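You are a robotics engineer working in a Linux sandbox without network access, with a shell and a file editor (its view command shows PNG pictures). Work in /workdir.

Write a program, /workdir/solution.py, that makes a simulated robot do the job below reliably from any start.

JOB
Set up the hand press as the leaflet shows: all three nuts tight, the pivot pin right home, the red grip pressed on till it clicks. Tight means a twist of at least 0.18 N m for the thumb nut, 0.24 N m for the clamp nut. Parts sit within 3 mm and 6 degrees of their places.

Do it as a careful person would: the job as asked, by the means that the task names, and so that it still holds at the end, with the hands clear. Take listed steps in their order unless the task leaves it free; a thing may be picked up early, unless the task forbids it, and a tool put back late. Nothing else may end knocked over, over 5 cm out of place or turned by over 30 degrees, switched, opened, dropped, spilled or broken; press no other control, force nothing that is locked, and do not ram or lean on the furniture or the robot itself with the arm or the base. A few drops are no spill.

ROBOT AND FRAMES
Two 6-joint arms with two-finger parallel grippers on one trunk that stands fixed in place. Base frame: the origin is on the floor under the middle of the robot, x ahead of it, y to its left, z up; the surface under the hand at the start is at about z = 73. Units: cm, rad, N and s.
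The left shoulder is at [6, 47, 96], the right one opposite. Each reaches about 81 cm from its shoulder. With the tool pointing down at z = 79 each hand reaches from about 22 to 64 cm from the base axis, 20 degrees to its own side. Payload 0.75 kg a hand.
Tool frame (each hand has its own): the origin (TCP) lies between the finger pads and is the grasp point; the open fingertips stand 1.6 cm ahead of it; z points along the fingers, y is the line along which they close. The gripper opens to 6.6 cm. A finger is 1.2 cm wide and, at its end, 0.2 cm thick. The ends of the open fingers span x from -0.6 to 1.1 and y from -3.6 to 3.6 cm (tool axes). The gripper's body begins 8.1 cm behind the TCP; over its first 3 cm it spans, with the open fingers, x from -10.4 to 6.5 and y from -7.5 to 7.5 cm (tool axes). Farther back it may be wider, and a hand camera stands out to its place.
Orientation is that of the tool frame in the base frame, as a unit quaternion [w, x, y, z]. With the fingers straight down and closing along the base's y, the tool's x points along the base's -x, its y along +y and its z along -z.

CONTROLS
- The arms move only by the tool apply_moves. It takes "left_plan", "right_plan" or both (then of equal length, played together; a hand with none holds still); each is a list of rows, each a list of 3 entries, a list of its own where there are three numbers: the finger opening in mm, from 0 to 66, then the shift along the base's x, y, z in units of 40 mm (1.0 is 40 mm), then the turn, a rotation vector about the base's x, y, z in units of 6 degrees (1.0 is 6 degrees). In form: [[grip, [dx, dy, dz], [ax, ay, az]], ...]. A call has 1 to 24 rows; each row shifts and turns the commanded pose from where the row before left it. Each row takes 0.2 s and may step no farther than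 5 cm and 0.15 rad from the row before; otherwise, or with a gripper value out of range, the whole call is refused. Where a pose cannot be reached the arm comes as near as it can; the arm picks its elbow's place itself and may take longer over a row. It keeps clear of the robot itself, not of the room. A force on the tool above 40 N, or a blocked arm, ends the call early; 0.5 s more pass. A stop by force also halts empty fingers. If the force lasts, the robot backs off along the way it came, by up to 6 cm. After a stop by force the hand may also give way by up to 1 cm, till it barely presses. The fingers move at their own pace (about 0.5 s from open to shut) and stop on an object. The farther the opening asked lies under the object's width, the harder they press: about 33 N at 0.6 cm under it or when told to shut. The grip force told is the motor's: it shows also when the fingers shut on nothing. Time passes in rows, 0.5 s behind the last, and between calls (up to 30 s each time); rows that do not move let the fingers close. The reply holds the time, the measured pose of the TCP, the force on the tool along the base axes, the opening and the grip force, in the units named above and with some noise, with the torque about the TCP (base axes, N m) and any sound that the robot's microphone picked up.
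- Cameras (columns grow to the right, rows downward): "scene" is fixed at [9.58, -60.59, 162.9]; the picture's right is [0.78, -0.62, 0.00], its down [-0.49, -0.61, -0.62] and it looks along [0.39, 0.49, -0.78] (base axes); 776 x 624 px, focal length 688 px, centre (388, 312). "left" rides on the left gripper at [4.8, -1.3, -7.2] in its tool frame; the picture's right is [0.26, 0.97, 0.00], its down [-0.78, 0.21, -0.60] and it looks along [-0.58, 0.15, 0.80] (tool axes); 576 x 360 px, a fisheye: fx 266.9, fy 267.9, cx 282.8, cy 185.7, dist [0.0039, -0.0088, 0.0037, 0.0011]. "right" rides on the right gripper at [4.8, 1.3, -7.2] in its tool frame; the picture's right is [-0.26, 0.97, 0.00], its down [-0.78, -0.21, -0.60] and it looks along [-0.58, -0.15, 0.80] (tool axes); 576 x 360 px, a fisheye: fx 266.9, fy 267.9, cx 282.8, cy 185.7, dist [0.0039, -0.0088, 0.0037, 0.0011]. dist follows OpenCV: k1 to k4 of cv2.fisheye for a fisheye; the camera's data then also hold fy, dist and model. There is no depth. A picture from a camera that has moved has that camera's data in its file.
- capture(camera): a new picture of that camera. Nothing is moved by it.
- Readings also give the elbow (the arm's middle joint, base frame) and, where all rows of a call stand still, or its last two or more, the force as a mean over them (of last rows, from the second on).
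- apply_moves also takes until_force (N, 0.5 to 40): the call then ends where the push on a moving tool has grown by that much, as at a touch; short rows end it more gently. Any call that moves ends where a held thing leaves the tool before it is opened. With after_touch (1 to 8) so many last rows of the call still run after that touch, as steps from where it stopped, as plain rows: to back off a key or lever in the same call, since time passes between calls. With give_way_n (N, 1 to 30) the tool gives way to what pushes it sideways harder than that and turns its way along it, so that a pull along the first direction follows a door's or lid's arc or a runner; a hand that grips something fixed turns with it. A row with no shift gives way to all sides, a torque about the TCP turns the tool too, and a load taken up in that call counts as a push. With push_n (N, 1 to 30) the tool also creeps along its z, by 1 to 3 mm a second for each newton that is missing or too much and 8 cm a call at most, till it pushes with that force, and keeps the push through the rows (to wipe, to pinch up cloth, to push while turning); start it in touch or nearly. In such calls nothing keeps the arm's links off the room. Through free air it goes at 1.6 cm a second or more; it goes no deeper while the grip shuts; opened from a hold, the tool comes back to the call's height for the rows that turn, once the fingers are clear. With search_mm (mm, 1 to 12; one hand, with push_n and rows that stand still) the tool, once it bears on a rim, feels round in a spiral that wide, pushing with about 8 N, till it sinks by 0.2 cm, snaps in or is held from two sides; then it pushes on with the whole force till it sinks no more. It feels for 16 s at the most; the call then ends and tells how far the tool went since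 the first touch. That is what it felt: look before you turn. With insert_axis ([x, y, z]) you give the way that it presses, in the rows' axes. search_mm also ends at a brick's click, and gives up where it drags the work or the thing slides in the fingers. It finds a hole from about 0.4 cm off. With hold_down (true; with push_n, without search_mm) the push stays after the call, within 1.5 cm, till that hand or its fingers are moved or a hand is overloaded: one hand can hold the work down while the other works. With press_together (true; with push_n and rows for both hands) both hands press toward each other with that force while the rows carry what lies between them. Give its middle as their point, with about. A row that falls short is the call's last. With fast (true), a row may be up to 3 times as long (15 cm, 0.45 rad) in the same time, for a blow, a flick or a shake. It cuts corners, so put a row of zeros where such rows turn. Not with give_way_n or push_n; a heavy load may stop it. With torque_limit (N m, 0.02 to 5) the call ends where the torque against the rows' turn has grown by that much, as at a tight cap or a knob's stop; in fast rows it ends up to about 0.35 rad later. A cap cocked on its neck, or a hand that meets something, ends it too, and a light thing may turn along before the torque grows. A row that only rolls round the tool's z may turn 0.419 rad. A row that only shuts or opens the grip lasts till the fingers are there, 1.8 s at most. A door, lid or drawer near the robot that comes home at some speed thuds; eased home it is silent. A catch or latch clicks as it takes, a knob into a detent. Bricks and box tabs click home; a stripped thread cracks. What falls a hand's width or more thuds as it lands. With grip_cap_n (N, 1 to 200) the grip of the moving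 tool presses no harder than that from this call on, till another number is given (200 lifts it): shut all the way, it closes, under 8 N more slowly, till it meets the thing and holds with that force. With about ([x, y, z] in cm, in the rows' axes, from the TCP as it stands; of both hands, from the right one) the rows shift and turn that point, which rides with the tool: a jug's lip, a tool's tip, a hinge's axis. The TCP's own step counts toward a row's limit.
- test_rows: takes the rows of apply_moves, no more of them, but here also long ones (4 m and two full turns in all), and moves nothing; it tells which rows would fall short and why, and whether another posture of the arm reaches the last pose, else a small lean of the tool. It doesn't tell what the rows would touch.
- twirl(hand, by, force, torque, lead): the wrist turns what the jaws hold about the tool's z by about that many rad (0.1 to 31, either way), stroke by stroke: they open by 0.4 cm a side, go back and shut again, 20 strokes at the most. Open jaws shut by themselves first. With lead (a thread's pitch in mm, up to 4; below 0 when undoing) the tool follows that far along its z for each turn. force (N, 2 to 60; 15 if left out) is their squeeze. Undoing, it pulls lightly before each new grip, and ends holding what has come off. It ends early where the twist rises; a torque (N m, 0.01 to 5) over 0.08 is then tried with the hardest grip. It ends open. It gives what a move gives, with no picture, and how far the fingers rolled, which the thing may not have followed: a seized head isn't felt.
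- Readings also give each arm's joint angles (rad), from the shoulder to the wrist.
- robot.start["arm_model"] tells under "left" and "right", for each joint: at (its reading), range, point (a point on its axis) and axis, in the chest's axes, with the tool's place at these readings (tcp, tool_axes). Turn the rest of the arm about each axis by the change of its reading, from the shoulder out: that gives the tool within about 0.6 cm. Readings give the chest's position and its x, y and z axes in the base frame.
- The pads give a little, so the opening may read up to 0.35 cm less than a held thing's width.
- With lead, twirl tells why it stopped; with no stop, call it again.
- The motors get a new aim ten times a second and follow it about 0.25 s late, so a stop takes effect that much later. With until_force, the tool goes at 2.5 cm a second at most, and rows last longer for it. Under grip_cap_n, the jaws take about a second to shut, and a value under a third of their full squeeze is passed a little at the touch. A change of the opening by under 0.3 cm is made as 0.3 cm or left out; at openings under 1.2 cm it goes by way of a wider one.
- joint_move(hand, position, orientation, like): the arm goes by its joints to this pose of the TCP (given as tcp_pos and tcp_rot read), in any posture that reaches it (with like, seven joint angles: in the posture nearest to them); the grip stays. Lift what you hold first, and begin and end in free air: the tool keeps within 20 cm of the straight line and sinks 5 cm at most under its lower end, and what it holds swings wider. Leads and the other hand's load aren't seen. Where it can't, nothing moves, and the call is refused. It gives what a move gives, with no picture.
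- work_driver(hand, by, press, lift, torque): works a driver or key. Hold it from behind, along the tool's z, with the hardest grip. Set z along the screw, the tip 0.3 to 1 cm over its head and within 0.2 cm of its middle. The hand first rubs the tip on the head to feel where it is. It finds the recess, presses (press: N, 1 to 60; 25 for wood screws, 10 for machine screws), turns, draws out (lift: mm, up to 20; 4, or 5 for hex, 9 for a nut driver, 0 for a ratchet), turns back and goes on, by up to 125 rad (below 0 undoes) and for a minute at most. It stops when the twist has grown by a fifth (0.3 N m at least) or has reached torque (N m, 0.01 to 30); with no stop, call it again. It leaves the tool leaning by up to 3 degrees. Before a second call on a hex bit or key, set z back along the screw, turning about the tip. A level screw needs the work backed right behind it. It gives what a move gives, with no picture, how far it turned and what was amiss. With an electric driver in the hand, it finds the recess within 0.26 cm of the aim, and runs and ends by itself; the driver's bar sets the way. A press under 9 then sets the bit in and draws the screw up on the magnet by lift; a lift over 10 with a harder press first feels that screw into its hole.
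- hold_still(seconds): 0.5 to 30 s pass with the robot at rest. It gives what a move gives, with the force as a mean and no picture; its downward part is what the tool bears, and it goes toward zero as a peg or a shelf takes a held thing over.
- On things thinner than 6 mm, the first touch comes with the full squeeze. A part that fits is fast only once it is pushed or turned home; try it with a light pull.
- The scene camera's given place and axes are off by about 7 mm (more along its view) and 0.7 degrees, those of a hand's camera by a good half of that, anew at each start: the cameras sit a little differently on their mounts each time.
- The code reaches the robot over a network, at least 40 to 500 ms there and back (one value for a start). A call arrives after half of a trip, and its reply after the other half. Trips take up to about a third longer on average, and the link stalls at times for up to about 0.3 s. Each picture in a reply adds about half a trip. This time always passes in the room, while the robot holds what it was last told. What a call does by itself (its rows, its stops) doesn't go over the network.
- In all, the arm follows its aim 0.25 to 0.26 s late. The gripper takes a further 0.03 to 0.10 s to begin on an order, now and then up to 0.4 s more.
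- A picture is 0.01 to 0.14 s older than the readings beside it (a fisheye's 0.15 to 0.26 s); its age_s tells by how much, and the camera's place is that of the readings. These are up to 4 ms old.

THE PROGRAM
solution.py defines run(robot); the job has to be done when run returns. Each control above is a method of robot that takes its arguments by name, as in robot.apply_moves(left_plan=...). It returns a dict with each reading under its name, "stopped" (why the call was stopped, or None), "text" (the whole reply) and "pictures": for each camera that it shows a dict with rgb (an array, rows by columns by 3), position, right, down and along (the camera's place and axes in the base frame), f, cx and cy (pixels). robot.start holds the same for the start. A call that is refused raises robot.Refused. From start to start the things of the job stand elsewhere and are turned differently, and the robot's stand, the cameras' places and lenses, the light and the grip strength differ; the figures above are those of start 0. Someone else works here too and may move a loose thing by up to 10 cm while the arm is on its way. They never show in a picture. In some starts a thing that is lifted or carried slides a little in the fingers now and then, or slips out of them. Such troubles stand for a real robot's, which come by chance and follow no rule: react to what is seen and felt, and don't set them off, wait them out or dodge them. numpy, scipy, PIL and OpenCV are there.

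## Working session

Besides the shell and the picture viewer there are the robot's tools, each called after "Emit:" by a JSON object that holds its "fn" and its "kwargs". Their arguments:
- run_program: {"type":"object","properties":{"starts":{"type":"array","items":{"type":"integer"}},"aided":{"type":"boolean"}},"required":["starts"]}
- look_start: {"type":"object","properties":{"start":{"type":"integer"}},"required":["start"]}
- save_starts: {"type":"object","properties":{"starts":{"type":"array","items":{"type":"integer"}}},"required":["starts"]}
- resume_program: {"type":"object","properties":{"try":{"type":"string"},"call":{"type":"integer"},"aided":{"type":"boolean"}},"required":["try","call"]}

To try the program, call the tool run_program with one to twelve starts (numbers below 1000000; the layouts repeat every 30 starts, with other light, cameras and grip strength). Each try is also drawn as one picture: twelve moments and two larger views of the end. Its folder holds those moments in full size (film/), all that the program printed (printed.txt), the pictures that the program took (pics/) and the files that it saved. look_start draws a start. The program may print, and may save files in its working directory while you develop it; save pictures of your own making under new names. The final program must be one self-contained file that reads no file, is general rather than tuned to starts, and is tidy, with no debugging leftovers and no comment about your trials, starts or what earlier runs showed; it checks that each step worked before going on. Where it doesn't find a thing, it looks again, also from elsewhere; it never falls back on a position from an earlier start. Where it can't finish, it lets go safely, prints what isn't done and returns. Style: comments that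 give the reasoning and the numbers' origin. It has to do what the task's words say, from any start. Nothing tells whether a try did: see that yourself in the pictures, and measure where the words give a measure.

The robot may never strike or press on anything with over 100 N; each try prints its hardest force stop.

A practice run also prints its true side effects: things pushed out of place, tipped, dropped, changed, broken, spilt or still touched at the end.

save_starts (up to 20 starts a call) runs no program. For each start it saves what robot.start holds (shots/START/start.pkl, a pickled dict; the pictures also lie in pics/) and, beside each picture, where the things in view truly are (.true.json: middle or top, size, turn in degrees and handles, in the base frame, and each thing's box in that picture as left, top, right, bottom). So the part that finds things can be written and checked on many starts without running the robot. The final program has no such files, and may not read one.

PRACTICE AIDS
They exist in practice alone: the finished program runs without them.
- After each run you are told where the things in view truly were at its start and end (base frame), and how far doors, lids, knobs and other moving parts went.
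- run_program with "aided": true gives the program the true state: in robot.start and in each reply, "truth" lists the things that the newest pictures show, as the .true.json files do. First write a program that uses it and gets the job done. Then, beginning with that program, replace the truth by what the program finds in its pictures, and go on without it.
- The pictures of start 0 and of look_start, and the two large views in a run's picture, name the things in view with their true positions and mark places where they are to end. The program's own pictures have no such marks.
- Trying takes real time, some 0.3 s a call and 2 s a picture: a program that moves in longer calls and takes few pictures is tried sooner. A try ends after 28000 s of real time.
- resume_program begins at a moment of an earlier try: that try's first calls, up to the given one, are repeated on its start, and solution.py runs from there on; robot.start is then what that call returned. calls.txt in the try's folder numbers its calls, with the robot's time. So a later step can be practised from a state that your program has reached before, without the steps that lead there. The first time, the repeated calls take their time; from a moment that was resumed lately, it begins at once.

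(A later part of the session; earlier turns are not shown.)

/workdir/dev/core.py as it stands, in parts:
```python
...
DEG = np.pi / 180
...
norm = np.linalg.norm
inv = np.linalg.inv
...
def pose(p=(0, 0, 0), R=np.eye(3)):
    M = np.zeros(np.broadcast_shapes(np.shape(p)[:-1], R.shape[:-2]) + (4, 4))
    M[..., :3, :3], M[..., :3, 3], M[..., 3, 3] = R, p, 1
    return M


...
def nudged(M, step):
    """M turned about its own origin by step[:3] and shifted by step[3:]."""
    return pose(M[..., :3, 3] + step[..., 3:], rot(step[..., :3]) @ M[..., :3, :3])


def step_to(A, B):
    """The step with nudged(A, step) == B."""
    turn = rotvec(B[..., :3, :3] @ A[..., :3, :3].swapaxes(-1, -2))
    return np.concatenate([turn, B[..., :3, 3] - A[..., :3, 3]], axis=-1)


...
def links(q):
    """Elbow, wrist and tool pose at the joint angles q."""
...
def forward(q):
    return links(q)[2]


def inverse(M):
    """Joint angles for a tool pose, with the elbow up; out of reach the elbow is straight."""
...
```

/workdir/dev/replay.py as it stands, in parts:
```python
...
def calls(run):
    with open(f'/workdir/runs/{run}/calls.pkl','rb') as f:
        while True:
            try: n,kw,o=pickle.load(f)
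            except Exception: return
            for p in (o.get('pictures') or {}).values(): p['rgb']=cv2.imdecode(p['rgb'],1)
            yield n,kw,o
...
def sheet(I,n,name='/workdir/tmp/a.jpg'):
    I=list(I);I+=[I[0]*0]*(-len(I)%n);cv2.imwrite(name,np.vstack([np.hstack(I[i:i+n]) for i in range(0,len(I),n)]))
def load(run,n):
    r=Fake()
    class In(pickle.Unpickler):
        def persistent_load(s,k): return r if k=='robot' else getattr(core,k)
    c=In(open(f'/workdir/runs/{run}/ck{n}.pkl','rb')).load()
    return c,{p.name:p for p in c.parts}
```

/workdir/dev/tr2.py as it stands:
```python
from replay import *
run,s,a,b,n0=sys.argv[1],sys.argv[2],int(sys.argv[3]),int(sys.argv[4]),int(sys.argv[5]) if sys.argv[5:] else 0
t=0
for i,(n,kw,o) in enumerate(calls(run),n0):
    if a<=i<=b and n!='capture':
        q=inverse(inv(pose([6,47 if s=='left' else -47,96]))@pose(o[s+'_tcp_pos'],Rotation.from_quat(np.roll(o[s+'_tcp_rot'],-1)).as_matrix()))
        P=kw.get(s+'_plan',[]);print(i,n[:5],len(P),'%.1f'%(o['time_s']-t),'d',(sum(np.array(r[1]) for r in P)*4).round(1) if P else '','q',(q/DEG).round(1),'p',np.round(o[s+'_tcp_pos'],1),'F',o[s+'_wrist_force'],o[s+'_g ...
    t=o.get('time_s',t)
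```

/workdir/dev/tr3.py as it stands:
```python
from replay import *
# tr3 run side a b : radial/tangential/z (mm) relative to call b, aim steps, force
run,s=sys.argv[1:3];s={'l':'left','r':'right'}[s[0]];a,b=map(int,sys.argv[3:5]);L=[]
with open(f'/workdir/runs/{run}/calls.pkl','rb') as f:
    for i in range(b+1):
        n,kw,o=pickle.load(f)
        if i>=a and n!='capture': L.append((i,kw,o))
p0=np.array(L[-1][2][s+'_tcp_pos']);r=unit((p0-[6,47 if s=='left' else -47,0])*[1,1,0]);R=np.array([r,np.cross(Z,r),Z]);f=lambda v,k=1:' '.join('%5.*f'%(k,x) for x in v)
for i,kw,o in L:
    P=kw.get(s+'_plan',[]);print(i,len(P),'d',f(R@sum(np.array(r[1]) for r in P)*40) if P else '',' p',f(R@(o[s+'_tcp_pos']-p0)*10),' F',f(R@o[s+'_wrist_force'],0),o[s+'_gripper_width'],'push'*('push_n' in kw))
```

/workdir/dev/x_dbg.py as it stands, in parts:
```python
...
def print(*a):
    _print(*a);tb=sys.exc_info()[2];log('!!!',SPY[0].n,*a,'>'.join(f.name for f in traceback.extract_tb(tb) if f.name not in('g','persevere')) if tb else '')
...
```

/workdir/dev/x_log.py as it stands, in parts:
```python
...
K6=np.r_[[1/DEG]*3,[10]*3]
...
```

```bash
cd /workdir && ./st 042 'fit (head|spring|ram|lever|pivot)' 103; ./st 042 'fit (pivot|red)' 95 97 110 111 118 | grep -v plan
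```

```text
## 103  fit head t 727
352 plan   left final 3.6 tilts [60.0 60.0]
377 meas .69 [.2 .4 -.2 1.0 .2 1.0]
386 feed 9 [.3 -.4 .2 .1 -.4 .2] J3 69 F [.0 -.5 .8]
399 feed 12 [.1 -.9 .7 1.3 -.6 2.7] J3 72 F [-7.9 12.1 5.9]
405 exam .81 [-.2 .2 .7] T[.1 -.1 .0] t1 base [.1 -.1 -.2]
## 103  fit spring t 1023
549 plan   right final 2.12 tilts [30.0 30.6]
571 meas .62 [.1 .1 .1 2.0 -1.6 -.6]
572 feed 1 [.6 .6 -2.5 -.8 -1.0 -1.6] J3 65 F [4.4 8.5 1.2]
577 feed 3 [.9 .1 -2.1 .3 -.4 .9] J3 66 F [-1.4 -1.4 7.2]
586 exam .75 [-1.1 .1 .0] T[.1 .1 .1] t1 base [.2 .2 -.3]
## 103  fit ram t 1091
586 plan   right final 2.38 tilts [20.0 90.6]
611 meas .84 [-.7 2.9 0 .6 -.1 -2.8]
612 feed 1 [1.5 .9 -.7 -.6 -1.1 -7.4] J3 89 F [-3.2 -10.8 4.1]
623 feed 10 [1.8 .2 -.4 -.7 1.8 3.2] J3 86 F [-5.1 -10.9 9.5]
634 exam .76 [-.6 .7 .5] T[0 0 .1] t1 base [.2 .4 .0]
## 103  fit lever t 1176
634 plan   right final .96 tilts [36.0 36.1]
657 meas .89 [3.6 7.1 -2.6 2.7 -3.6 -6.6]
663 feed 6 [.2 -.1 .3 -.9 5.6 1.6] J3 61 F [-2.4 -1.5 9.2]
669 feed 5 [1.4 -.6 2.0 -9.7 18.2 .2] J3 64 F [-1.4 7.5 12.4]
677 exam .23 [.0 .0 .0] T[-14.7 5.3 -13.7] t0 base [.2 .6 -.2]
!!! 677 the lever isn't seen in its place. fit>is_home>examine>examine
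682 exam .36 [3.7 .2 .9] T[-14.6 5.3 -14.1] t0 base [0 .3 -.5]
687 exam .24 [.0 .0 .0] T[-14.7 5.3 -13.7] t0 base [.1 .4 -.2]
!!! 687 the lever isn't seen in its place. fit>is_home>examine>examine
694 exam .19 [.0 .0 .0] T[-14.7 5.3 -13.7] t0 base [.2 .5 -.3]
716 survey 9
716 recognise 0 cpu 3 lever [-18.2 5.0 3.8] t0 T[.0 .0 -.1] t0
716 plan   left final .96 tilts [24.0 23.9]
746 meas .69 [-2.7 -3.6 4.2 2.1 .5 1.5]
754 feed 8 [.4 .6 .2 -1.2 -.6 -.1] J3 68 F [-7.3 6.7 -1.0]
761 feed 6 [-.9 .1 .6 .9 -5.8 2.6] J3 71 F [5.7 -7.0 13.2]
768 exam .86 [-.5 .6 1.4] T[0 .0 .1] t1 base [.1 .8 -.3]
## 103  fit pivot pin t 1416
768 plan   right final 1.58 tilts [30.0 30.1]
791 meas .84 [-.7 -.2 -.9 -.2 1.1 -.1]
811 feed 20 [-.3 .2 -.5 1.0 -5.8 -6.2] J3 58 F [1.5 1.0 -1.0]
813 meas .86 [.4 -.1 .8 -.4 -1.0 .0]
828 feed 15 [.2 -.2 -.4 2.1 -2.3 3.4] J3 56 F [-14.7 -13.7 -1.4]
836 feed 5 [2.9 -2.3 2.2 -7.2 1.6 48.9] J3 42 F [-16.5 -18.1 -2.5]
845 exam .27 [.0 .0 .0] T[-3.2 -2.2 -11.4] t102 base [.1 .6 .6]
!!! 845 the pivot pin isn't seen in its place. fit>is_home>examine>examine
851 exam .18 [.0 .0 .0] T[-3.3 -2.2 -11.4] t102 base [.2 .8 .7]
873 survey 9
873 recognise 0 cpu 3 pivot pin [-3.3 -2.6 3.1] t105 T[-.2 0 .2] t102
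!!! 873 no hand can get at the pivot pin. fit>fetch>make_way
!!! 874 no hand can get at the pivot pin. fit>fetch>make_way
!!! 875 no hand can get at the pivot pin. fit>fetch>make_way
## 95  fit pivot pin t 1886
945 meas .64 [-.3 -2.3 .5 -1.0 .7 .8]
956 feed 11 [-.2 -.2 -.1 -1.5 -.1 -1.9] J3 70 F [-13.4 -12.4 2.2]
963 feed 6 [-.1 -.1 .1 .0 .0 -.4] J3 59 F [-2.2 -7.1 4.2]
970 exam .81 [.6 1.0 .6] T[0 0 .0] t90 base [-.8 .1 .7]
## 95  fit red grip t 1977
997 meas .50 [1.8 -2.2 -1.4 -1.2 -1.5 -.3]
1002 feed 5 [-.3 .4 -.1 -.7 -.9 -.5] J3 58 F [4.1 7.0 4.2]
1012 feed 9 [1.6 -1.0 .0 1.6 4.2 3.3] J3 65 F [2.8 9.4 17.2]
   TEXT 1014 heard: snap
1026 exam .88 [-.1 .4 .3] T[-.1 0 .1] t1 base [-.9 .6 1.0]
!!! 1026 The press is set up. 
## 97  fit pivot pin t 1214
662 meas .62 [.3 -2.3 -2.0 -.2 -1.9 1.8]
669 feed 7 [-.2 0 -.3 .2 0 -.3] J3 81 F [-12.5 -8.6 -1.0]
678 feed 7 [-.6 .2 -.1 .6 -.4 -1.0] J3 72 F [-15.7 -15.0 -.3]
684 exam .68 [.2 .7 1.0] T[0 -.1 0] t90 base [.2 1.0 .0]
## 97  fit red grip t 1297
707 meas .74 [.1 -.1 .3 -.2 0 .6]
711 feed 4 [.2 .4 -.3 0 1.5 0] J3 58 F [1.3 2.8 4.7]
720 feed 8 [.9 -.2 -.1 .2 3.9 2.9] J3 64 F [4.5 8.1 18.6]
   TEXT 722 heard: snap
732 exam .94 [.0 .2 .4] T[-.1 .0 .1] t1 base [.3 1.4 .5]
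!!! 732 The press is set up. 
## 110  fit pivot pin t 1571
860 meas .66 [-1.2 -4.0 .1 -2.4 1.0 2.3]
868 feed 8 [-.6 .1 .1 .2 1.1 -2.2] J3 73 F [-14.9 -11.0 -1.2]
875 feed 6 [-.8 .1 0 .6 -.2 -1.1] J3 65 F [-19.3 -16.7 -.7]
881 exam .74 [.2 1.8 .4] T[-.1 -.1 .1] t90 base [-1.9 .3 .1]
## 110  fit red grip t 1636
904 meas .75 [-.2 .3 -.1 -.5 .0 1.1]
913 feed 9 [-.4 .4 0 1.0 -3.2 -2.7] J3 63 F [3.8 7.4 6.6]
921 feed 7 [.5 -.4 .4 1.1 -.3 2.5] J3 69 F [2.2 9.0 15.8]
   TEXT 923 heard: snap
   TEXT 924 right hand out of reach, approached as far as the arm can: row 1 (row 1: the arm can't take that pose from this posture; short by .0 cm and .07 rad)
934 exam .90 [-.3 .5 .4] T[.0 .0 .1] t1 base [-2.0 .4 -.2]
!!! 934 The press is set up. 
## 111  fit pivot pin t 1623
868 meas .70 [-2.3 -2.2 .5 -.1 1.6 1.8]
875 feed 7 [-.5 0 .6 -.5 -.2 -.7] J3 67 F [-14.2 -9.6 -2.4]
883 feed 7 [-1.0 .2 .7 .6 -2.1 -1.1] J3 56 F [-18.9 -17.0 -.9]
889 exam .76 [.6 1.3 .7] T[-.1 -.1 .0] t90 base [.5 1.6 3.7]
## 111  fit red grip t 1688
913 meas .83 [.0 0 -.5 -1.1 -.1 1.3]
921 feed 8 [-.3 0 .2 -1.2 -.3 -.1] J3 64 F [5.1 4.6 4.7]
929 feed 7 [.5 -.7 .1 .0 2.7 3.0] J3 69 F [5.0 5.5 13.0]
   TEXT 931 heard: snap
941 exam .87 [.3 .8 .6] T[-.1 0 .1] t1 base [.5 1.8 3.7]
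!!! 941 The press is set up. 
## 118  fit pivot pin t 1958
961 meas .89 [-.7 -.1 -1.1 -1.2 1.2 1.1]
967 feed 6 [-.5 -.1 .0 -.1 -.1 -.5] J3 56 F [-16.0 -11.4 -1.3]
976 feed 8 [-.6 .0 -.1 .7 0 .6] J3 41 F [-22.5 -21.0 -1.4]
983 exam .72 [-.1 .6 .2] T[.0 -.1 0] t90 base [-.2 .8 .2]
## 118  fit red grip t 2053
1006 meas .79 [-.8 -.3 -1.3 -.5 .2 .5]
1013 feed 7 [-.4 .2 -.1 -.1 -.1 -.4] J3 58 F [3.5 6.4 4.4]
1022 feed 8 [1.4 -.5 .1 1.8 3.7 3.8] J3 64 F [2.7 7.7 15.0]
   TEXT 1024 heard: snap
1035 exam .91 [.7 1.7 1.8] T[.0 .0 .1] t1 base [-.1 1.2 .6]
!!! 1035 The press is set up. 
```

```bash
cd /workdir && ./py tr3.py 042_start103 r 603 616;echo; ./py tr3.py 042_start103 r 651 669; echo; ./py tr3.py 042_start103 r 791 836 | awk 'NR%2==1||NR>34'; ./py tr2.py 042_start103 right 658 659; ls runs/042_start103/s[678]*
```

```text
603 4 d   7.0  -1.4  71.7  p -137.9 -437.7 -111.6  F     0    -2    -8 2.31 
604 2 d  -0.3   1.5  14.9  p -138.2 -437.0 -98.7  F     2    -2    -8 2.31 
605 1 d  -0.3   0.2   5.1  p -138.0 -437.2 -93.2  F     1    -1    -8 2.31 
606 21 d  66.8 162.1 108.2  p -65.3 -280.7  25.9  F    18    -4    -5 2.31 
607 21 d  64.2 277.6  -5.3  p  -0.3  -2.2  33.4  F     3     2    -4 2.31 
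608 6 d   0.4   0.2 -10.2  p  -0.7  -2.1  21.7  F    -0     1    -4 2.31 
609 0 d   p  -0.5  -2.3  22.6  F     0     0    -4 2.31 
612 1 d   0.7   3.7  -9.5  p  -1.1  -1.6  23.3  F   -11    -4     4 2.31 
613 0 d   p  -0.5  -0.6  23.7  F    -9    -2     4 2.31 
614 2 d   0.2   0.1  -8.2  p  -0.6  -0.8  14.9  F    -9    -2     4 2.31 
615 2 d   0.2   0.1  -8.2  p  -0.4  -0.0  10.2  F    -7    -2     3 2.31 
616 2 d   0.2   0.1  -8.2  p   0.0   0.0   0.0  F   -12    -3     4 2.31 

651 2 d  -0.6   0.1  15.1  p -169.3 -210.8 -114.3  F     1    -1   -10 0.94 
652 1 d  -0.3   0.0   7.4  p -169.0 -210.7 -107.5  F    -0    -1    -9 0.94 
653 22 d 154.9 195.2 133.4  p  -5.8 -20.4  34.4  F     6     0    -1 0.94 
654 7 d   0.2   0.2 -15.0  p  -6.2 -15.3  23.6  F    -6     2    -2 1.01 
655 0 d   p  -6.1 -15.9  23.6  F    13    -0     3 0.99 
658 2 d  -2.9  -0.8   9.0  p  -8.6 -20.4  25.9  F    17    -4     2 0.99 
659 1 d   1.7   1.9   0.0  p  -8.9 -20.8  28.8  F    -7     1    -5 0.94 
660 1 d   1.8   2.1   0.1  p  -8.2 -19.7  31.5  F   -13     2    -4 0.94 
661 1 d   2.1   1.2 -30.3  p  -3.0 -14.9  24.4  F   -15     4     4 1.01 
662 1 d   0.0   0.1  -2.0  p  -2.7 -14.6  24.2  F    -7     2     7 0.99 
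663 1 d   0.0   0.0  -1.8  p  -2.6 -14.0  23.9  F    -3     1     9 0.99 
664 0 d   p  -2.3 -13.6  23.5  F    -3     0     9 1.01 
665 2 d   0.1   0.1  -5.4  p  -1.1 -12.5  22.4  F    -1     0    11 1.01 
666 2 d   0.1   0.1  -5.9  p  -0.0  -9.9  19.2  F     5     1    11 0.99 
667 2 d   0.1   0.2  -7.5  p   0.2  -5.6  13.1  F     6     2    13 0.92 
668 2 d   0.1   0.2  -8.0  p   0.7  -1.8   4.3  F     5     4    12 1.03 
669 2 d   0.0   0.1  -4.2  p   0.0   0.0   0.0  F     5     5    12 1.11 

792 1 d  -0.3   1.1  11.1  p -41.0 -43.9 -64.2  F    19    -4    -2 1.47 
794 1 d   2.5   2.5   6.0  p -31.7 -37.2 -51.3  F   -18     4    -1 1.47 
796 1 d  -0.3  -0.2   6.0  p -33.3 -36.2 -49.1  F   -11     2    -3 1.47 
798 1 d   0.3  -0.1  -2.1  p -32.4 -36.1 -43.8  F    -2    -0    -0 1.47 
800 1 d   0.3  -0.0  -2.7  p -31.2 -36.7 -43.6  F    -3    -0     2 1.47 
802 1 d  -0.8   0.9  -0.7  p -32.4 -35.8 -49.6  F     7    -2     3 1.47 
804 1 d  -0.0  -0.5   5.9  p -35.4 -34.7 -49.9  F    -7     1    -4 1.47 
806 1 d   1.2  -1.2  -2.7  p -32.1 -35.1 -41.0  F   -11     3    -4 1.47 
808 1 d   0.5   0.1  -6.0  p -29.1 -36.2 -40.4  F    -2     0     4 1.47 
810 1 d  -1.4   1.7  -0.8  p -29.8 -36.3 -50.4  F     5    -1     3 1.47 
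814 1 d  -0.3   0.1   0.0  p -32.5 -34.9 -52.3  F    -9     2    -1 1.47 
816 1 d   0.7  -1.1   3.2  p -33.3 -34.0 -46.8  F   -11     2    -4 1.47 
818 1 d   0.3   0.0  -3.0  p -31.2 -36.2 -42.6  F    -6     1    -1 1.47 
820 1 d  -0.6   1.2  -4.9  p -31.1 -36.8 -47.6  F     6    -1     3 1.47 
822 1 d  -0.6   0.2   5.8  p -33.3 -35.9 -49.6  F    -6     0    -4 1.47 
824 1 d   1.9   0.6   1.5  p -31.8 -35.4 -41.5  F   -11     1    -4 1.47 
826 1 d   0.1   0.5  -5.9  p -28.4 -34.4 -42.9  F     6    -2     2 1.47 
828 1 d   1.4   1.4   0.2  p -28.0 -34.7 -42.9  F   -20     2    -1 1.47 
829 3 d   0.0   0.0   0.0  p -22.2 -30.8 -50.0  F   -30    -5    -2 1.49 push
830 0 d   p -21.0 -30.6 -47.8  F   -24    -7    -1 1.47 
831 0 d   p -20.7 -30.2 -47.3  F   -19    -7    -0 1.47 
832 2 d   1.0  -0.3  57.9  p -15.1 -14.4  -8.9  F    13    -4    -5 1.47 
833 2 d   6.3   7.5 -22.2  p  -8.4  -6.7  -0.2  F   -23     0    -2 1.47 
834 2 d   5.6   5.4   0.7  p  -2.5  -1.4  -0.4  F   -24     1    -3 1.47 
835 1 d   1.1   1.0   0.1  p  -1.7  -1.0   0.0  F   -24    -0    -3 1.47 
836 1 d   0.8   0.8   0.1  p   0.0   0.0   0.0  F   -24    -0    -2 1.47 
658 apply 2 2.2 d [-0.1 -0.3  0.9] q [ 44.3  37.2  64.6  36.   53.7 -64.3] p [43.1  2.5 95. ] F [12.7, 11.5, 1.5] 0.99 
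659 apply 1 1.0 d [-0.1  0.3  0. ] q [ 44.2  37.2  63.9  35.9  54.6 -64.6] p [43.1  2.5 95.3] F [-4.9, -5.0, -5.0] 0.94 
runs/042_start103/s611_ram.jpg
runs/042_start103/s634_ex_ram.jpg
runs/042_start103/s657_lever.jpg
runs/042_start103/s677_ex_lever.jpg
runs/042_start103/s682_ex_lever.jpg
runs/042_start103/s687_ex_lever.jpg
runs/042_start103/s694_ex_lever.jpg
runs/042_start103/s746_lever.jpg
runs/042_start103/s768_ex_lever.jpg
runs/042_start103/s791_pivot_pin.jpg
runs/042_start103/s813_pivot_pin.jpg
runs/042_start103/s845_ex_pivot_pin.jpg
runs/042_start103/s851_ex_pivot_pin.jpg
```

```bash
cd /workdir && cat > dev/aims.py <<'EOF'
from replay import *
def series(run):
    """per side: list of (call, t, aim q, q, last-row aim change, width, F, rows)"""
    S={'left':[],'right':[]};A={}
    with open(f'/workdir/runs/{run}/calls.pkl','rb') as f:
      for i in itertools.count():
        try: n,kw,o=pickle.load(f)
        except Exception: break
        for s in S:
            st=inv(pose([6,47 if s=='left' else -47,96]));Q=lambda p,r:st@pose(p,Rotation.from_quat(np.roll(r,-1)).as_matrix())
            if n=='joint_move' and kw['hand']==s: A[s]=Q(kw['position'],kw['orientation'])
            if n=='apply_moves' and s+'_plan' in kw and s in A:
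                H=[A[s]]
                for r in kw[s+'_plan']: H.append(nudged(H[-1],np.r_[np.array(r[2])*6*DEG,np.array(r[1])*4]))
                A[s]=H[-1];M=Q(o[s+'_tcp_pos'],o[s+'_tcp_rot'])
                if o['stopped'] or 'push_n' in kw: A[s]=M
                S[s].append(dict(i=i,t=o['time_s'],aims=inverse(np.array(H)),q=inverse(M),w=o[s+'_gripper_width'],g=kw[s+'_plan'][0][0],F=o[s+'_wrist_force'],odd=bool(o['stopped'] or 'push_n' in kw)))
    return S
def strain(q):
    e,w,t=links(q);return norm(np.stack([e,w,t[...,:3,3]],-2)[...,:2],axis=-1)@[8.2,7.85,4.3]/1050
if __name__=='__main__':
  import matplotlib
EOF
cat > /tmp/t.py <<'EOF'
from aims import *
I=[]
for r in (95,97,98,103,110,111,118,105):
  for s,L in series('042_start%d'%r).items():
    im=np.full((260,300,3),255,np.uint8);P=lambda x,y:(int((x-.3)*400),int(60-y*36))
    for y in range(-5,2): cv2.line(im,P(.3,y),P(1.1,y),(200,200,200) if y else (0,0,0))
    for a,b in zip(L,L[1:]):
        d=(b['q']-a['q'])[1]/DEG;m=(b['aims'][-1]-b['aims'][-2])[1]
        if abs(d)>.3 and d*m>1e-4 and not b['odd']:
            cv2.circle(im,P(strain(b['q']),(b['aims'][-1]-b['q'])[1]/DEG),2,(0,160,0) if b['g']==0 and b['w']>3.0 else (0,0,255) if d<0 else (255,0,0),-1)
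    if r==103 and s=='right':
        for b in L:
            if 791<b['i']<812: print(b['i'],'%.1f'%b['t'],(b['q']/DEG)[1:3],((b['aims'][-1]-b['q'])/DEG)[1:3])
    I.append(cv2.putText(im,'%d %s'%(r,s),(5,15),0,.5,(0,0,0)))
sheet(I,6)
EOF
./py /tmp/t.py
```

```text
792 1458.1 [43.75 62.74] [-3.31 -2.99]
793 1459.1 [44.18 60.37] [-0.28 -4.35]
794 1459.9 [44.45 58.94] [-0.08 -4.95]
795 1460.6 [44.5  58.57] [-0.62 -4.79]
796 1461.4 [44.56 58.06] [-0.98 -4.89]
797 1462.2 [44.54 57.18] [-1.12 -4.67]
798 1463.0 [44.53 57.11] [-0.96 -4.48]
799 1463.8 [44.57 57.04] [-0.81 -4.25]
800 1464.6 [44.53 57.12] [-0.6  -4.13]
801 1465.3 [44.57 57.46] [-0.64 -3.84]
802 1466.1 [44.49 58.35] [-0.79 -4.21]
803 1467.0 [44.57 58.22] [-1.14 -4.63]
804 1467.8 [44.5  58.24] [-1.28 -5.42]
805 1468.6 [44.56 56.9 ] [-1.2  -5.27]
806 1469.3 [44.51 56.56] [-0.66 -5.31]
807 1470.1 [44.53 56.42] [-0.21 -4.89]
808 1470.9 [44.69 56.28] [-0.02 -4.24]
809 1471.7 [44.95 56.8 ] [-0.17 -3.86]
810 1472.4 [45.   57.65] [-0.62 -3.8 ]
811 1473.2 [45.1  57.71] [-1.27 -3.9 ]
```

View /workdir/tmp/a.jpg

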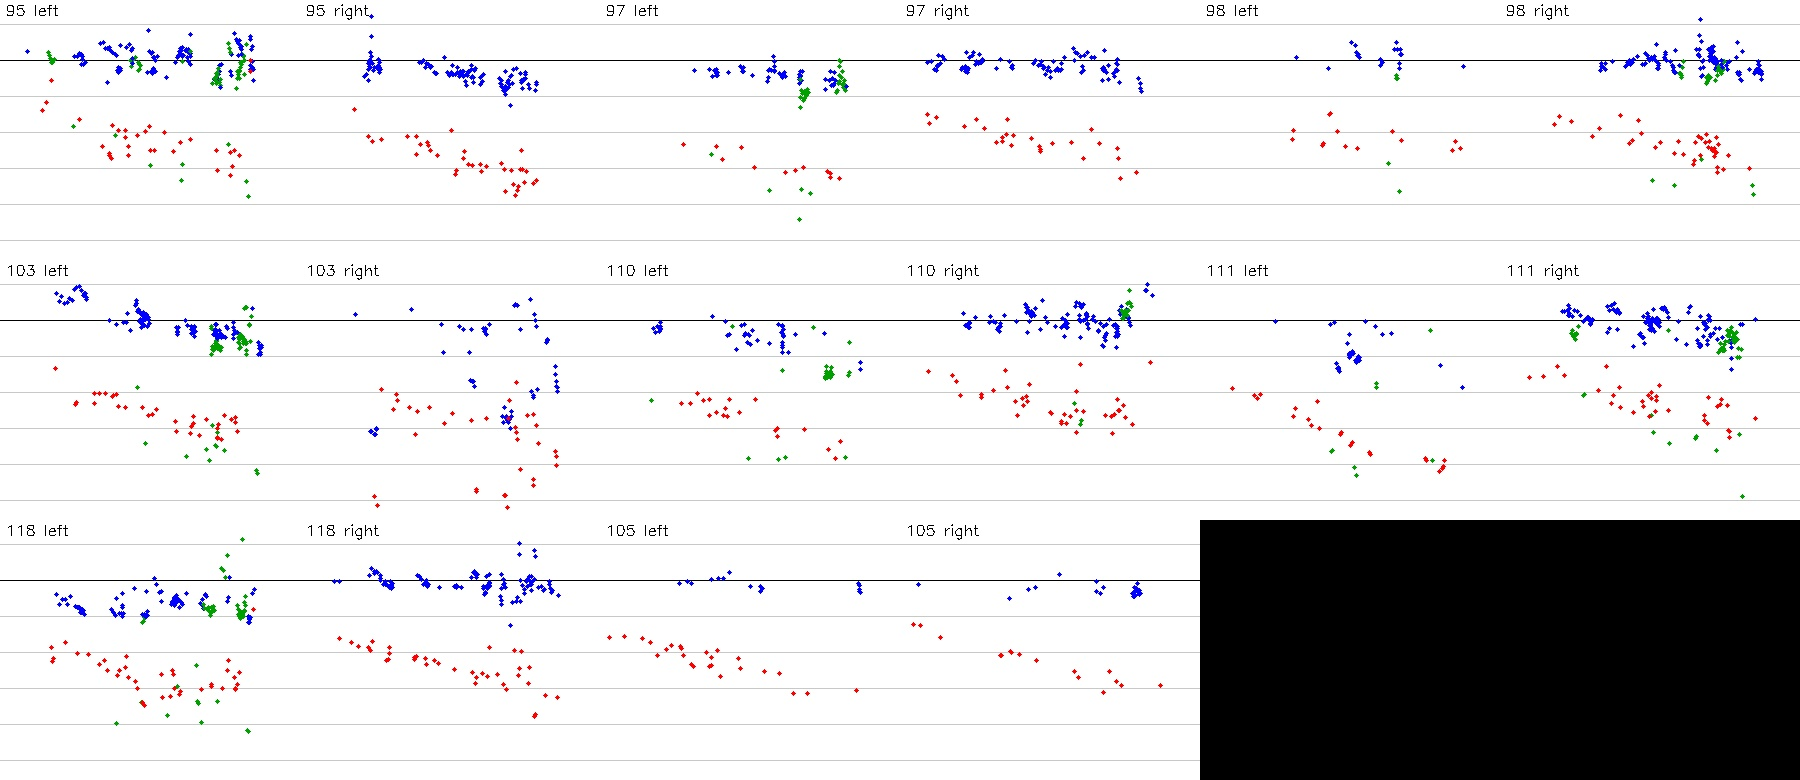

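```bash
cd /workdir && cat > /tmp/t.py <<'EOF'
from aims import *
for r,s in ((103,'right'),(118,'left'),(111,'left')):
    L=series('042_start%d'%r)[s];E=np.array([step_to(forward(b['q']),forward(b['aims'][-1]))*K6 for b in L]);last=np.zeros(6);print(r,s)
    for k in range(len(L)-5):
        m=np.median(E[k:k+6],0)
        if norm((m-last)*[1,1,1,.2,.2,.04])>1.6 and norm((E[k]-last)*[1,1,1,.2,.2,.04])>1.3: last=m;print(' ',L[k]['i'],len(L[k]['aims']),m.round(1),(L[k]['aims'][0]/DEG).round(),(L[k]['q']/DEG).round())
EOF
./py /tmp/t.py; grep -h 'TEXT' runs/042_*/log.txt | grep -v 'went since\|snap\|hardest at 40 N$' | cut -c1-260; ./st 042 'fit spacer' 103 | head -12
```

```text
103 right
  14 2 [ 0.4 -1.5 -0.1  1.6  0.7  7.8] [  8. -12. 102.  -0.  72.  -0.] [  8. -10. 102.  -0.  72.  -0.]
  350 7 [ 1.7 -2.2 -0.2  2.1  2.6 26.2] [ 43.  60.  42.  11.  67. -61.] [ 45.  55.  53.   3.  56. -28.]
  353 22 [ 0.7 -1.4 -0.  -0.3 -1.5 11.6] [ 46.  49.  51.   3.  60. -27.] [  8. -11. 102.  -0.  72.   1.]
  488 3 [ 0.3 -2.2  1.6 -0.1  1.1 30.3] [16. 52. 54. 75. 79. 29.] [16. 52. 55. 74. 79. 31.]
  575 2 [-0.5 -0.7  1.7  2.   0.7 19.4] [ 55.  41.  64. -13.  44.  14.] [ 55.  43.  66. -15.  41.  17.]
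  603 5 [ 0.4 -3.2  1.6  4.3  4.5 56.7] [14. 64. 37. -6. 58. -1.] [15. 63. 36. -7. 61.  2.]
  607 22 [-0.5 -1.8  0.6 -0.4  5.  29.7] [ 43.  40.  65. -72.  59.  75.] [  67.   42.   90. -127.   58.  139.]
  627 2 [ 0.4 -1.3  1.8  1.2  4.2 28.6] [  67.   43.   88. -130.   63.  142.] [  67.   48.   89. -130.   64.  146.]
  650 2 [ 1.4 -3.   1.8  6.2  4.4 44.8] [  19.   38.   88.   41.   54. -111.] [  18.   40.   89.   41.   53. -109.]
  653 23 [ 1.6 -2.   1.5 -0.1  2.3 38.5] [  19.   33.   86.   38.   57. -106.] [ 47.  39.  57.  23.  59. -55.]
  661 2 [-0.6 -0.1  1.1  1.   0.3  8.7] [ 45.  36.  59.  35.  59. -63.] [ 45.  39.  61.  36.  56. -64.]
  668 3 [ 0.4 -1.4  1.5  0.9  2.4 25.3] [ 45.  41.  60.  36.  56. -66.] [ 46.  41.  63.  39.  53. -69.]
  828 2 [ -0.8  -0.5  -0.2   7.7 -15.8   1.8] [ 39.  45.  52.  21.  65. -66.] [ 38.  45.  56.  21.  61. -65.]
  833 3 [ -2.    0.5  -0.4   7.9 -16.5 -13.6] [ 38.  43.  52.  21.  65. -66.] [ 41.  46.  47.  21.  65. -63.]
  840 2 [ 0.7 -0.9  0.   0.6  1.5  8.2] [ 44.  47.  31.  21.  74. -59.] [ 44.  49.  32.  21.  74. -59.]
118 left
  9 2 [-0.5 -1.5  0.1  0.9 -0.3 12.7] [ -8. -12. 102.  -0.  72.  -0.] [ -8. -10. 102.  -0.  72.   0.]
  67 14 [-1.4 -0.6 -0.3  1.7 -6.7  7.9] [-46.  42.  75.   7.  43.   2.] [-71.  46.  81.  45.  36. -83.]
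  113 24 [-0.4 -1.6 -0.2  1.6 -1.7 12.3] [-68.  51.  56.  48.  63. -85.] [ -8. -11. 102.  -0.  72.  -0.]
  310 5 [-1.2 -2.4 -0.6  5.  -6.5 26.2] [-38.  66.  54.  69.  36. -97.] [-38.  64.  56.  65.  37. -94.]
  330 14 [-1.3 -0.2 -0.6  1.7 -5.8 14.3] [-27.  25. 112. -63.  51.  47.] [-52.  35.  87. -11.  74.  53.]
  348 4 [-1.8 -1.8 -0.7  3.5 -6.2 31.7] [-60.  55.  65.  21.  87.  35.] [-60.  53.  68.  21.  88.  35.]
  356 2 [-0.2 -1.8 -1.1  2.1 -4.5 18.9] [-52.  46.  54.  52.  53. -78.] [-52.  48.  54.  52.  54. -79.]
  463 2 [-2.1 -2.3 -0.4  6.1 -7.4 35. ] [-55.  62.  41.  24.  58. -59.] [-55.  62.  42.  25.  57. -60.]
  470 18 [ 0.5 -1.  -0.6  4.4 -4.2  9.8] [-48.  46.  55.  -4.  45.   1.] [-28.  33.  96. -86.  32. -14.]
  488 4 [-2.1 -3.5 -0.2  1.  -3.5 40.8] [ -15.   31.  124. -158.   30.  -13.] [ -15.   27.  126. -156.   28.  -16.]
  496 3 [-1.2 -1.7 -0.2  2.5 -5.4 20. ] [-30.  31.  69. -58.  55. -97.] [-30.  36.  71. -59.  54. -96.]
  530 17 [ 0.2 -0.5 -0.5  3.  -2.8  8.7] [-39.  21.  75. -17.  57. -52.] [ -7.  44.  75. -82.  78. -11.]
  555 2 [-0.8 -1.7 -0.5  4.  -2.8 22.3] [-54.   6. 137. 100.  17.  57.] [-54.   7. 139. 101.  18.  56.]
  852 14 [-1.8 -2.9 -1.1  3.  -1.3 36. ] [-45.  31. 112. -92.  29. -55.] [-50.  29.  94. -24.  34. -46.]
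  862 2 [ 0.1 -1.2 -1.   2.8 -1.2 10.5] [-53.  22.  84.  29.  33. -44.] [-53.  25.  85.  29.  33. -45.]
  878 7 [-1.5 -2.7 -0.7  5.  -2.4 22.1] [-53.  32.  90.  44.  23. -60.] [-52.  27.  88.  31.  28. -48.]
  886 19 [ 0.1 -1.9 -0.9  2.3 -1.  18.7] [-62.  28.  81.  13.  69. -38.] [ -8. -11. 103.  -0.  72.  -1.]
111 left
  2 2 [-0.4 -1.6  0.  -0.   0.1  9.2] [ -8. -12. 102.  -0.  72.  -0.] [ -8. -10. 102.  -0.  72.  -0.]
  466 4 [-1.6 -1.7  0.1  2.6 -3.9 26.5] [ -55.   40.  103.   64.   43. -124.] [ -55.   37.  105.   62.   42. -122.]
  486 3 [ 0.  -0.9 -0.  -1.3 -1.   6.7] [-31.  23.  96.  23.  42. -60.] [-31.  27.  96.  23.  41. -61.]
  499 4 [-1.8 -1.2  0.4  1.2 -4.5 23.8] [-32.  31.  98.  28.  35. -67.] [-32.  29.  97.  25.  38. -64.]
  593 2 [-0.5 -0.4 -0.2 -0.6 -1.9  7. ] [ -71.   36.  105.   59.   56. -133.] [ -70.   38.  104.   58.   56. -133.]
  605 4 [-1.8 -1.6 -0.1  0.5 -2.1 26.2] [ -71.   41.  105.   61.   55. -138.] [ -70.   37.  107.   59.   55. -135.]
  614 2 [-2.8 -2.7 -0.1 -2.2 -1.7 44.3] [-48.  44.  55.  23.  33. -32.] [-48.  47.  55.  19.  34. -30.]
  623 2 [-1.1 -1.3  0.  -0.1 -1.2 14.6] [-48.  43.  55.  21.  33. -32.] [-48.  47.  56.  21.  32. -31.]
  662 3 [-2.2 -2.4  0.4 -1.1  0.3 44.3] [ -43.   42.   58.   -7.   28. -170.] [ -43.   43.   64.  -12.   18. -168.]
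  670 2 [-0.4 -0.4  0.2 -0.1 -0.7 13. ] [ -44.   39.   65.  -10.   18. -170.] [ -43.   43.   65.  -12.   17. -168.]
  681 2 [-2.  -1.3 -0.  -3.5 -1.4 42.6] [ -44.   41.   66.  -10.   16. -170.] [ -43.   43.   66.  -12.   15. -168.]
  690 2 [-0.2 -0.2  0.1  1.6  0.1  8.9] [ -43.   40.   65.  -15.   17. -167.] [ -43.   43.   66.  -17.   16. -166.]
  699 2 [ 0.6  0.5  0.2 -1.   6.   8.9] [ -42.   42.   66.  -18.   17. -164.] [ -43.   43.   66.  -19.   15. -163.]
  706 6 [-0.8 -2.   0.  -2.1  0.7 24.3] [ -43.   42.   68.  -16.   16. -165.] [ -43.   40.   65.  -13.   21. -168.]
   TEXT 487 stops so far: 1, the hardest at 40 N | stopped in row 1 (left hand): the force on the tool passed its limit at 40 N (the readings are from after the stop); the commanded pose is now the measured one
   TEXT 489 stops so far: 2, the hardest at 40 N | stopped in row 2 (left hand): the force on the tool passed its limit at 40 N (the readings are from after the stop); the commanded pose is now the measured one
   TEXT 491 stopped in row 18 (right hand): the held thing left the tool; the commanded pose is now the measured one
   TEXT 924 right hand out of reach, approached as far as the arm can: row 1 (row 1: the arm can't take that pose from this posture; short by 0.0 cm and 0.07 rad)
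   TEXT 687 stopped in row 4 (right hand): the held thing left the tool; the commanded pose is now the measured one
   TEXT 293 stops so far: 1, the hardest at 40 N | stopped in row 1 (right hand): the force on the tool passed its limit at 40 N (the readings are from after the stop); the commanded pose is now the measured one
## 103  fit spacer t 451
182 plan  (-12,1.4) left park[-14.0 -5.2 1.6] 3.2 tilts [42.0 42.0]
213 feed 8 [-.1 -.1 -.3 2.3 -2.2 4.1] J3 76 F [-8.3 11.6 8.7]
220 plan   left final 3.2 tilts [36.0 54.0]
246 meas .72 [.3 -.1 .8 -.6 .2 0]
256 feed 10 [.5 .3 .5 -.4 .1 .3] J3 56 F [3.4 -4.1 -1.1]
275 feed 18 [.0 .1 .3 .3 -.9 -1.1] J3 57 F [-13.9 19.5 5.6]
281 exam .82 [.1 .4 1.7] T[.0 0 -.1] t180 base [.1 .1 .0]
```

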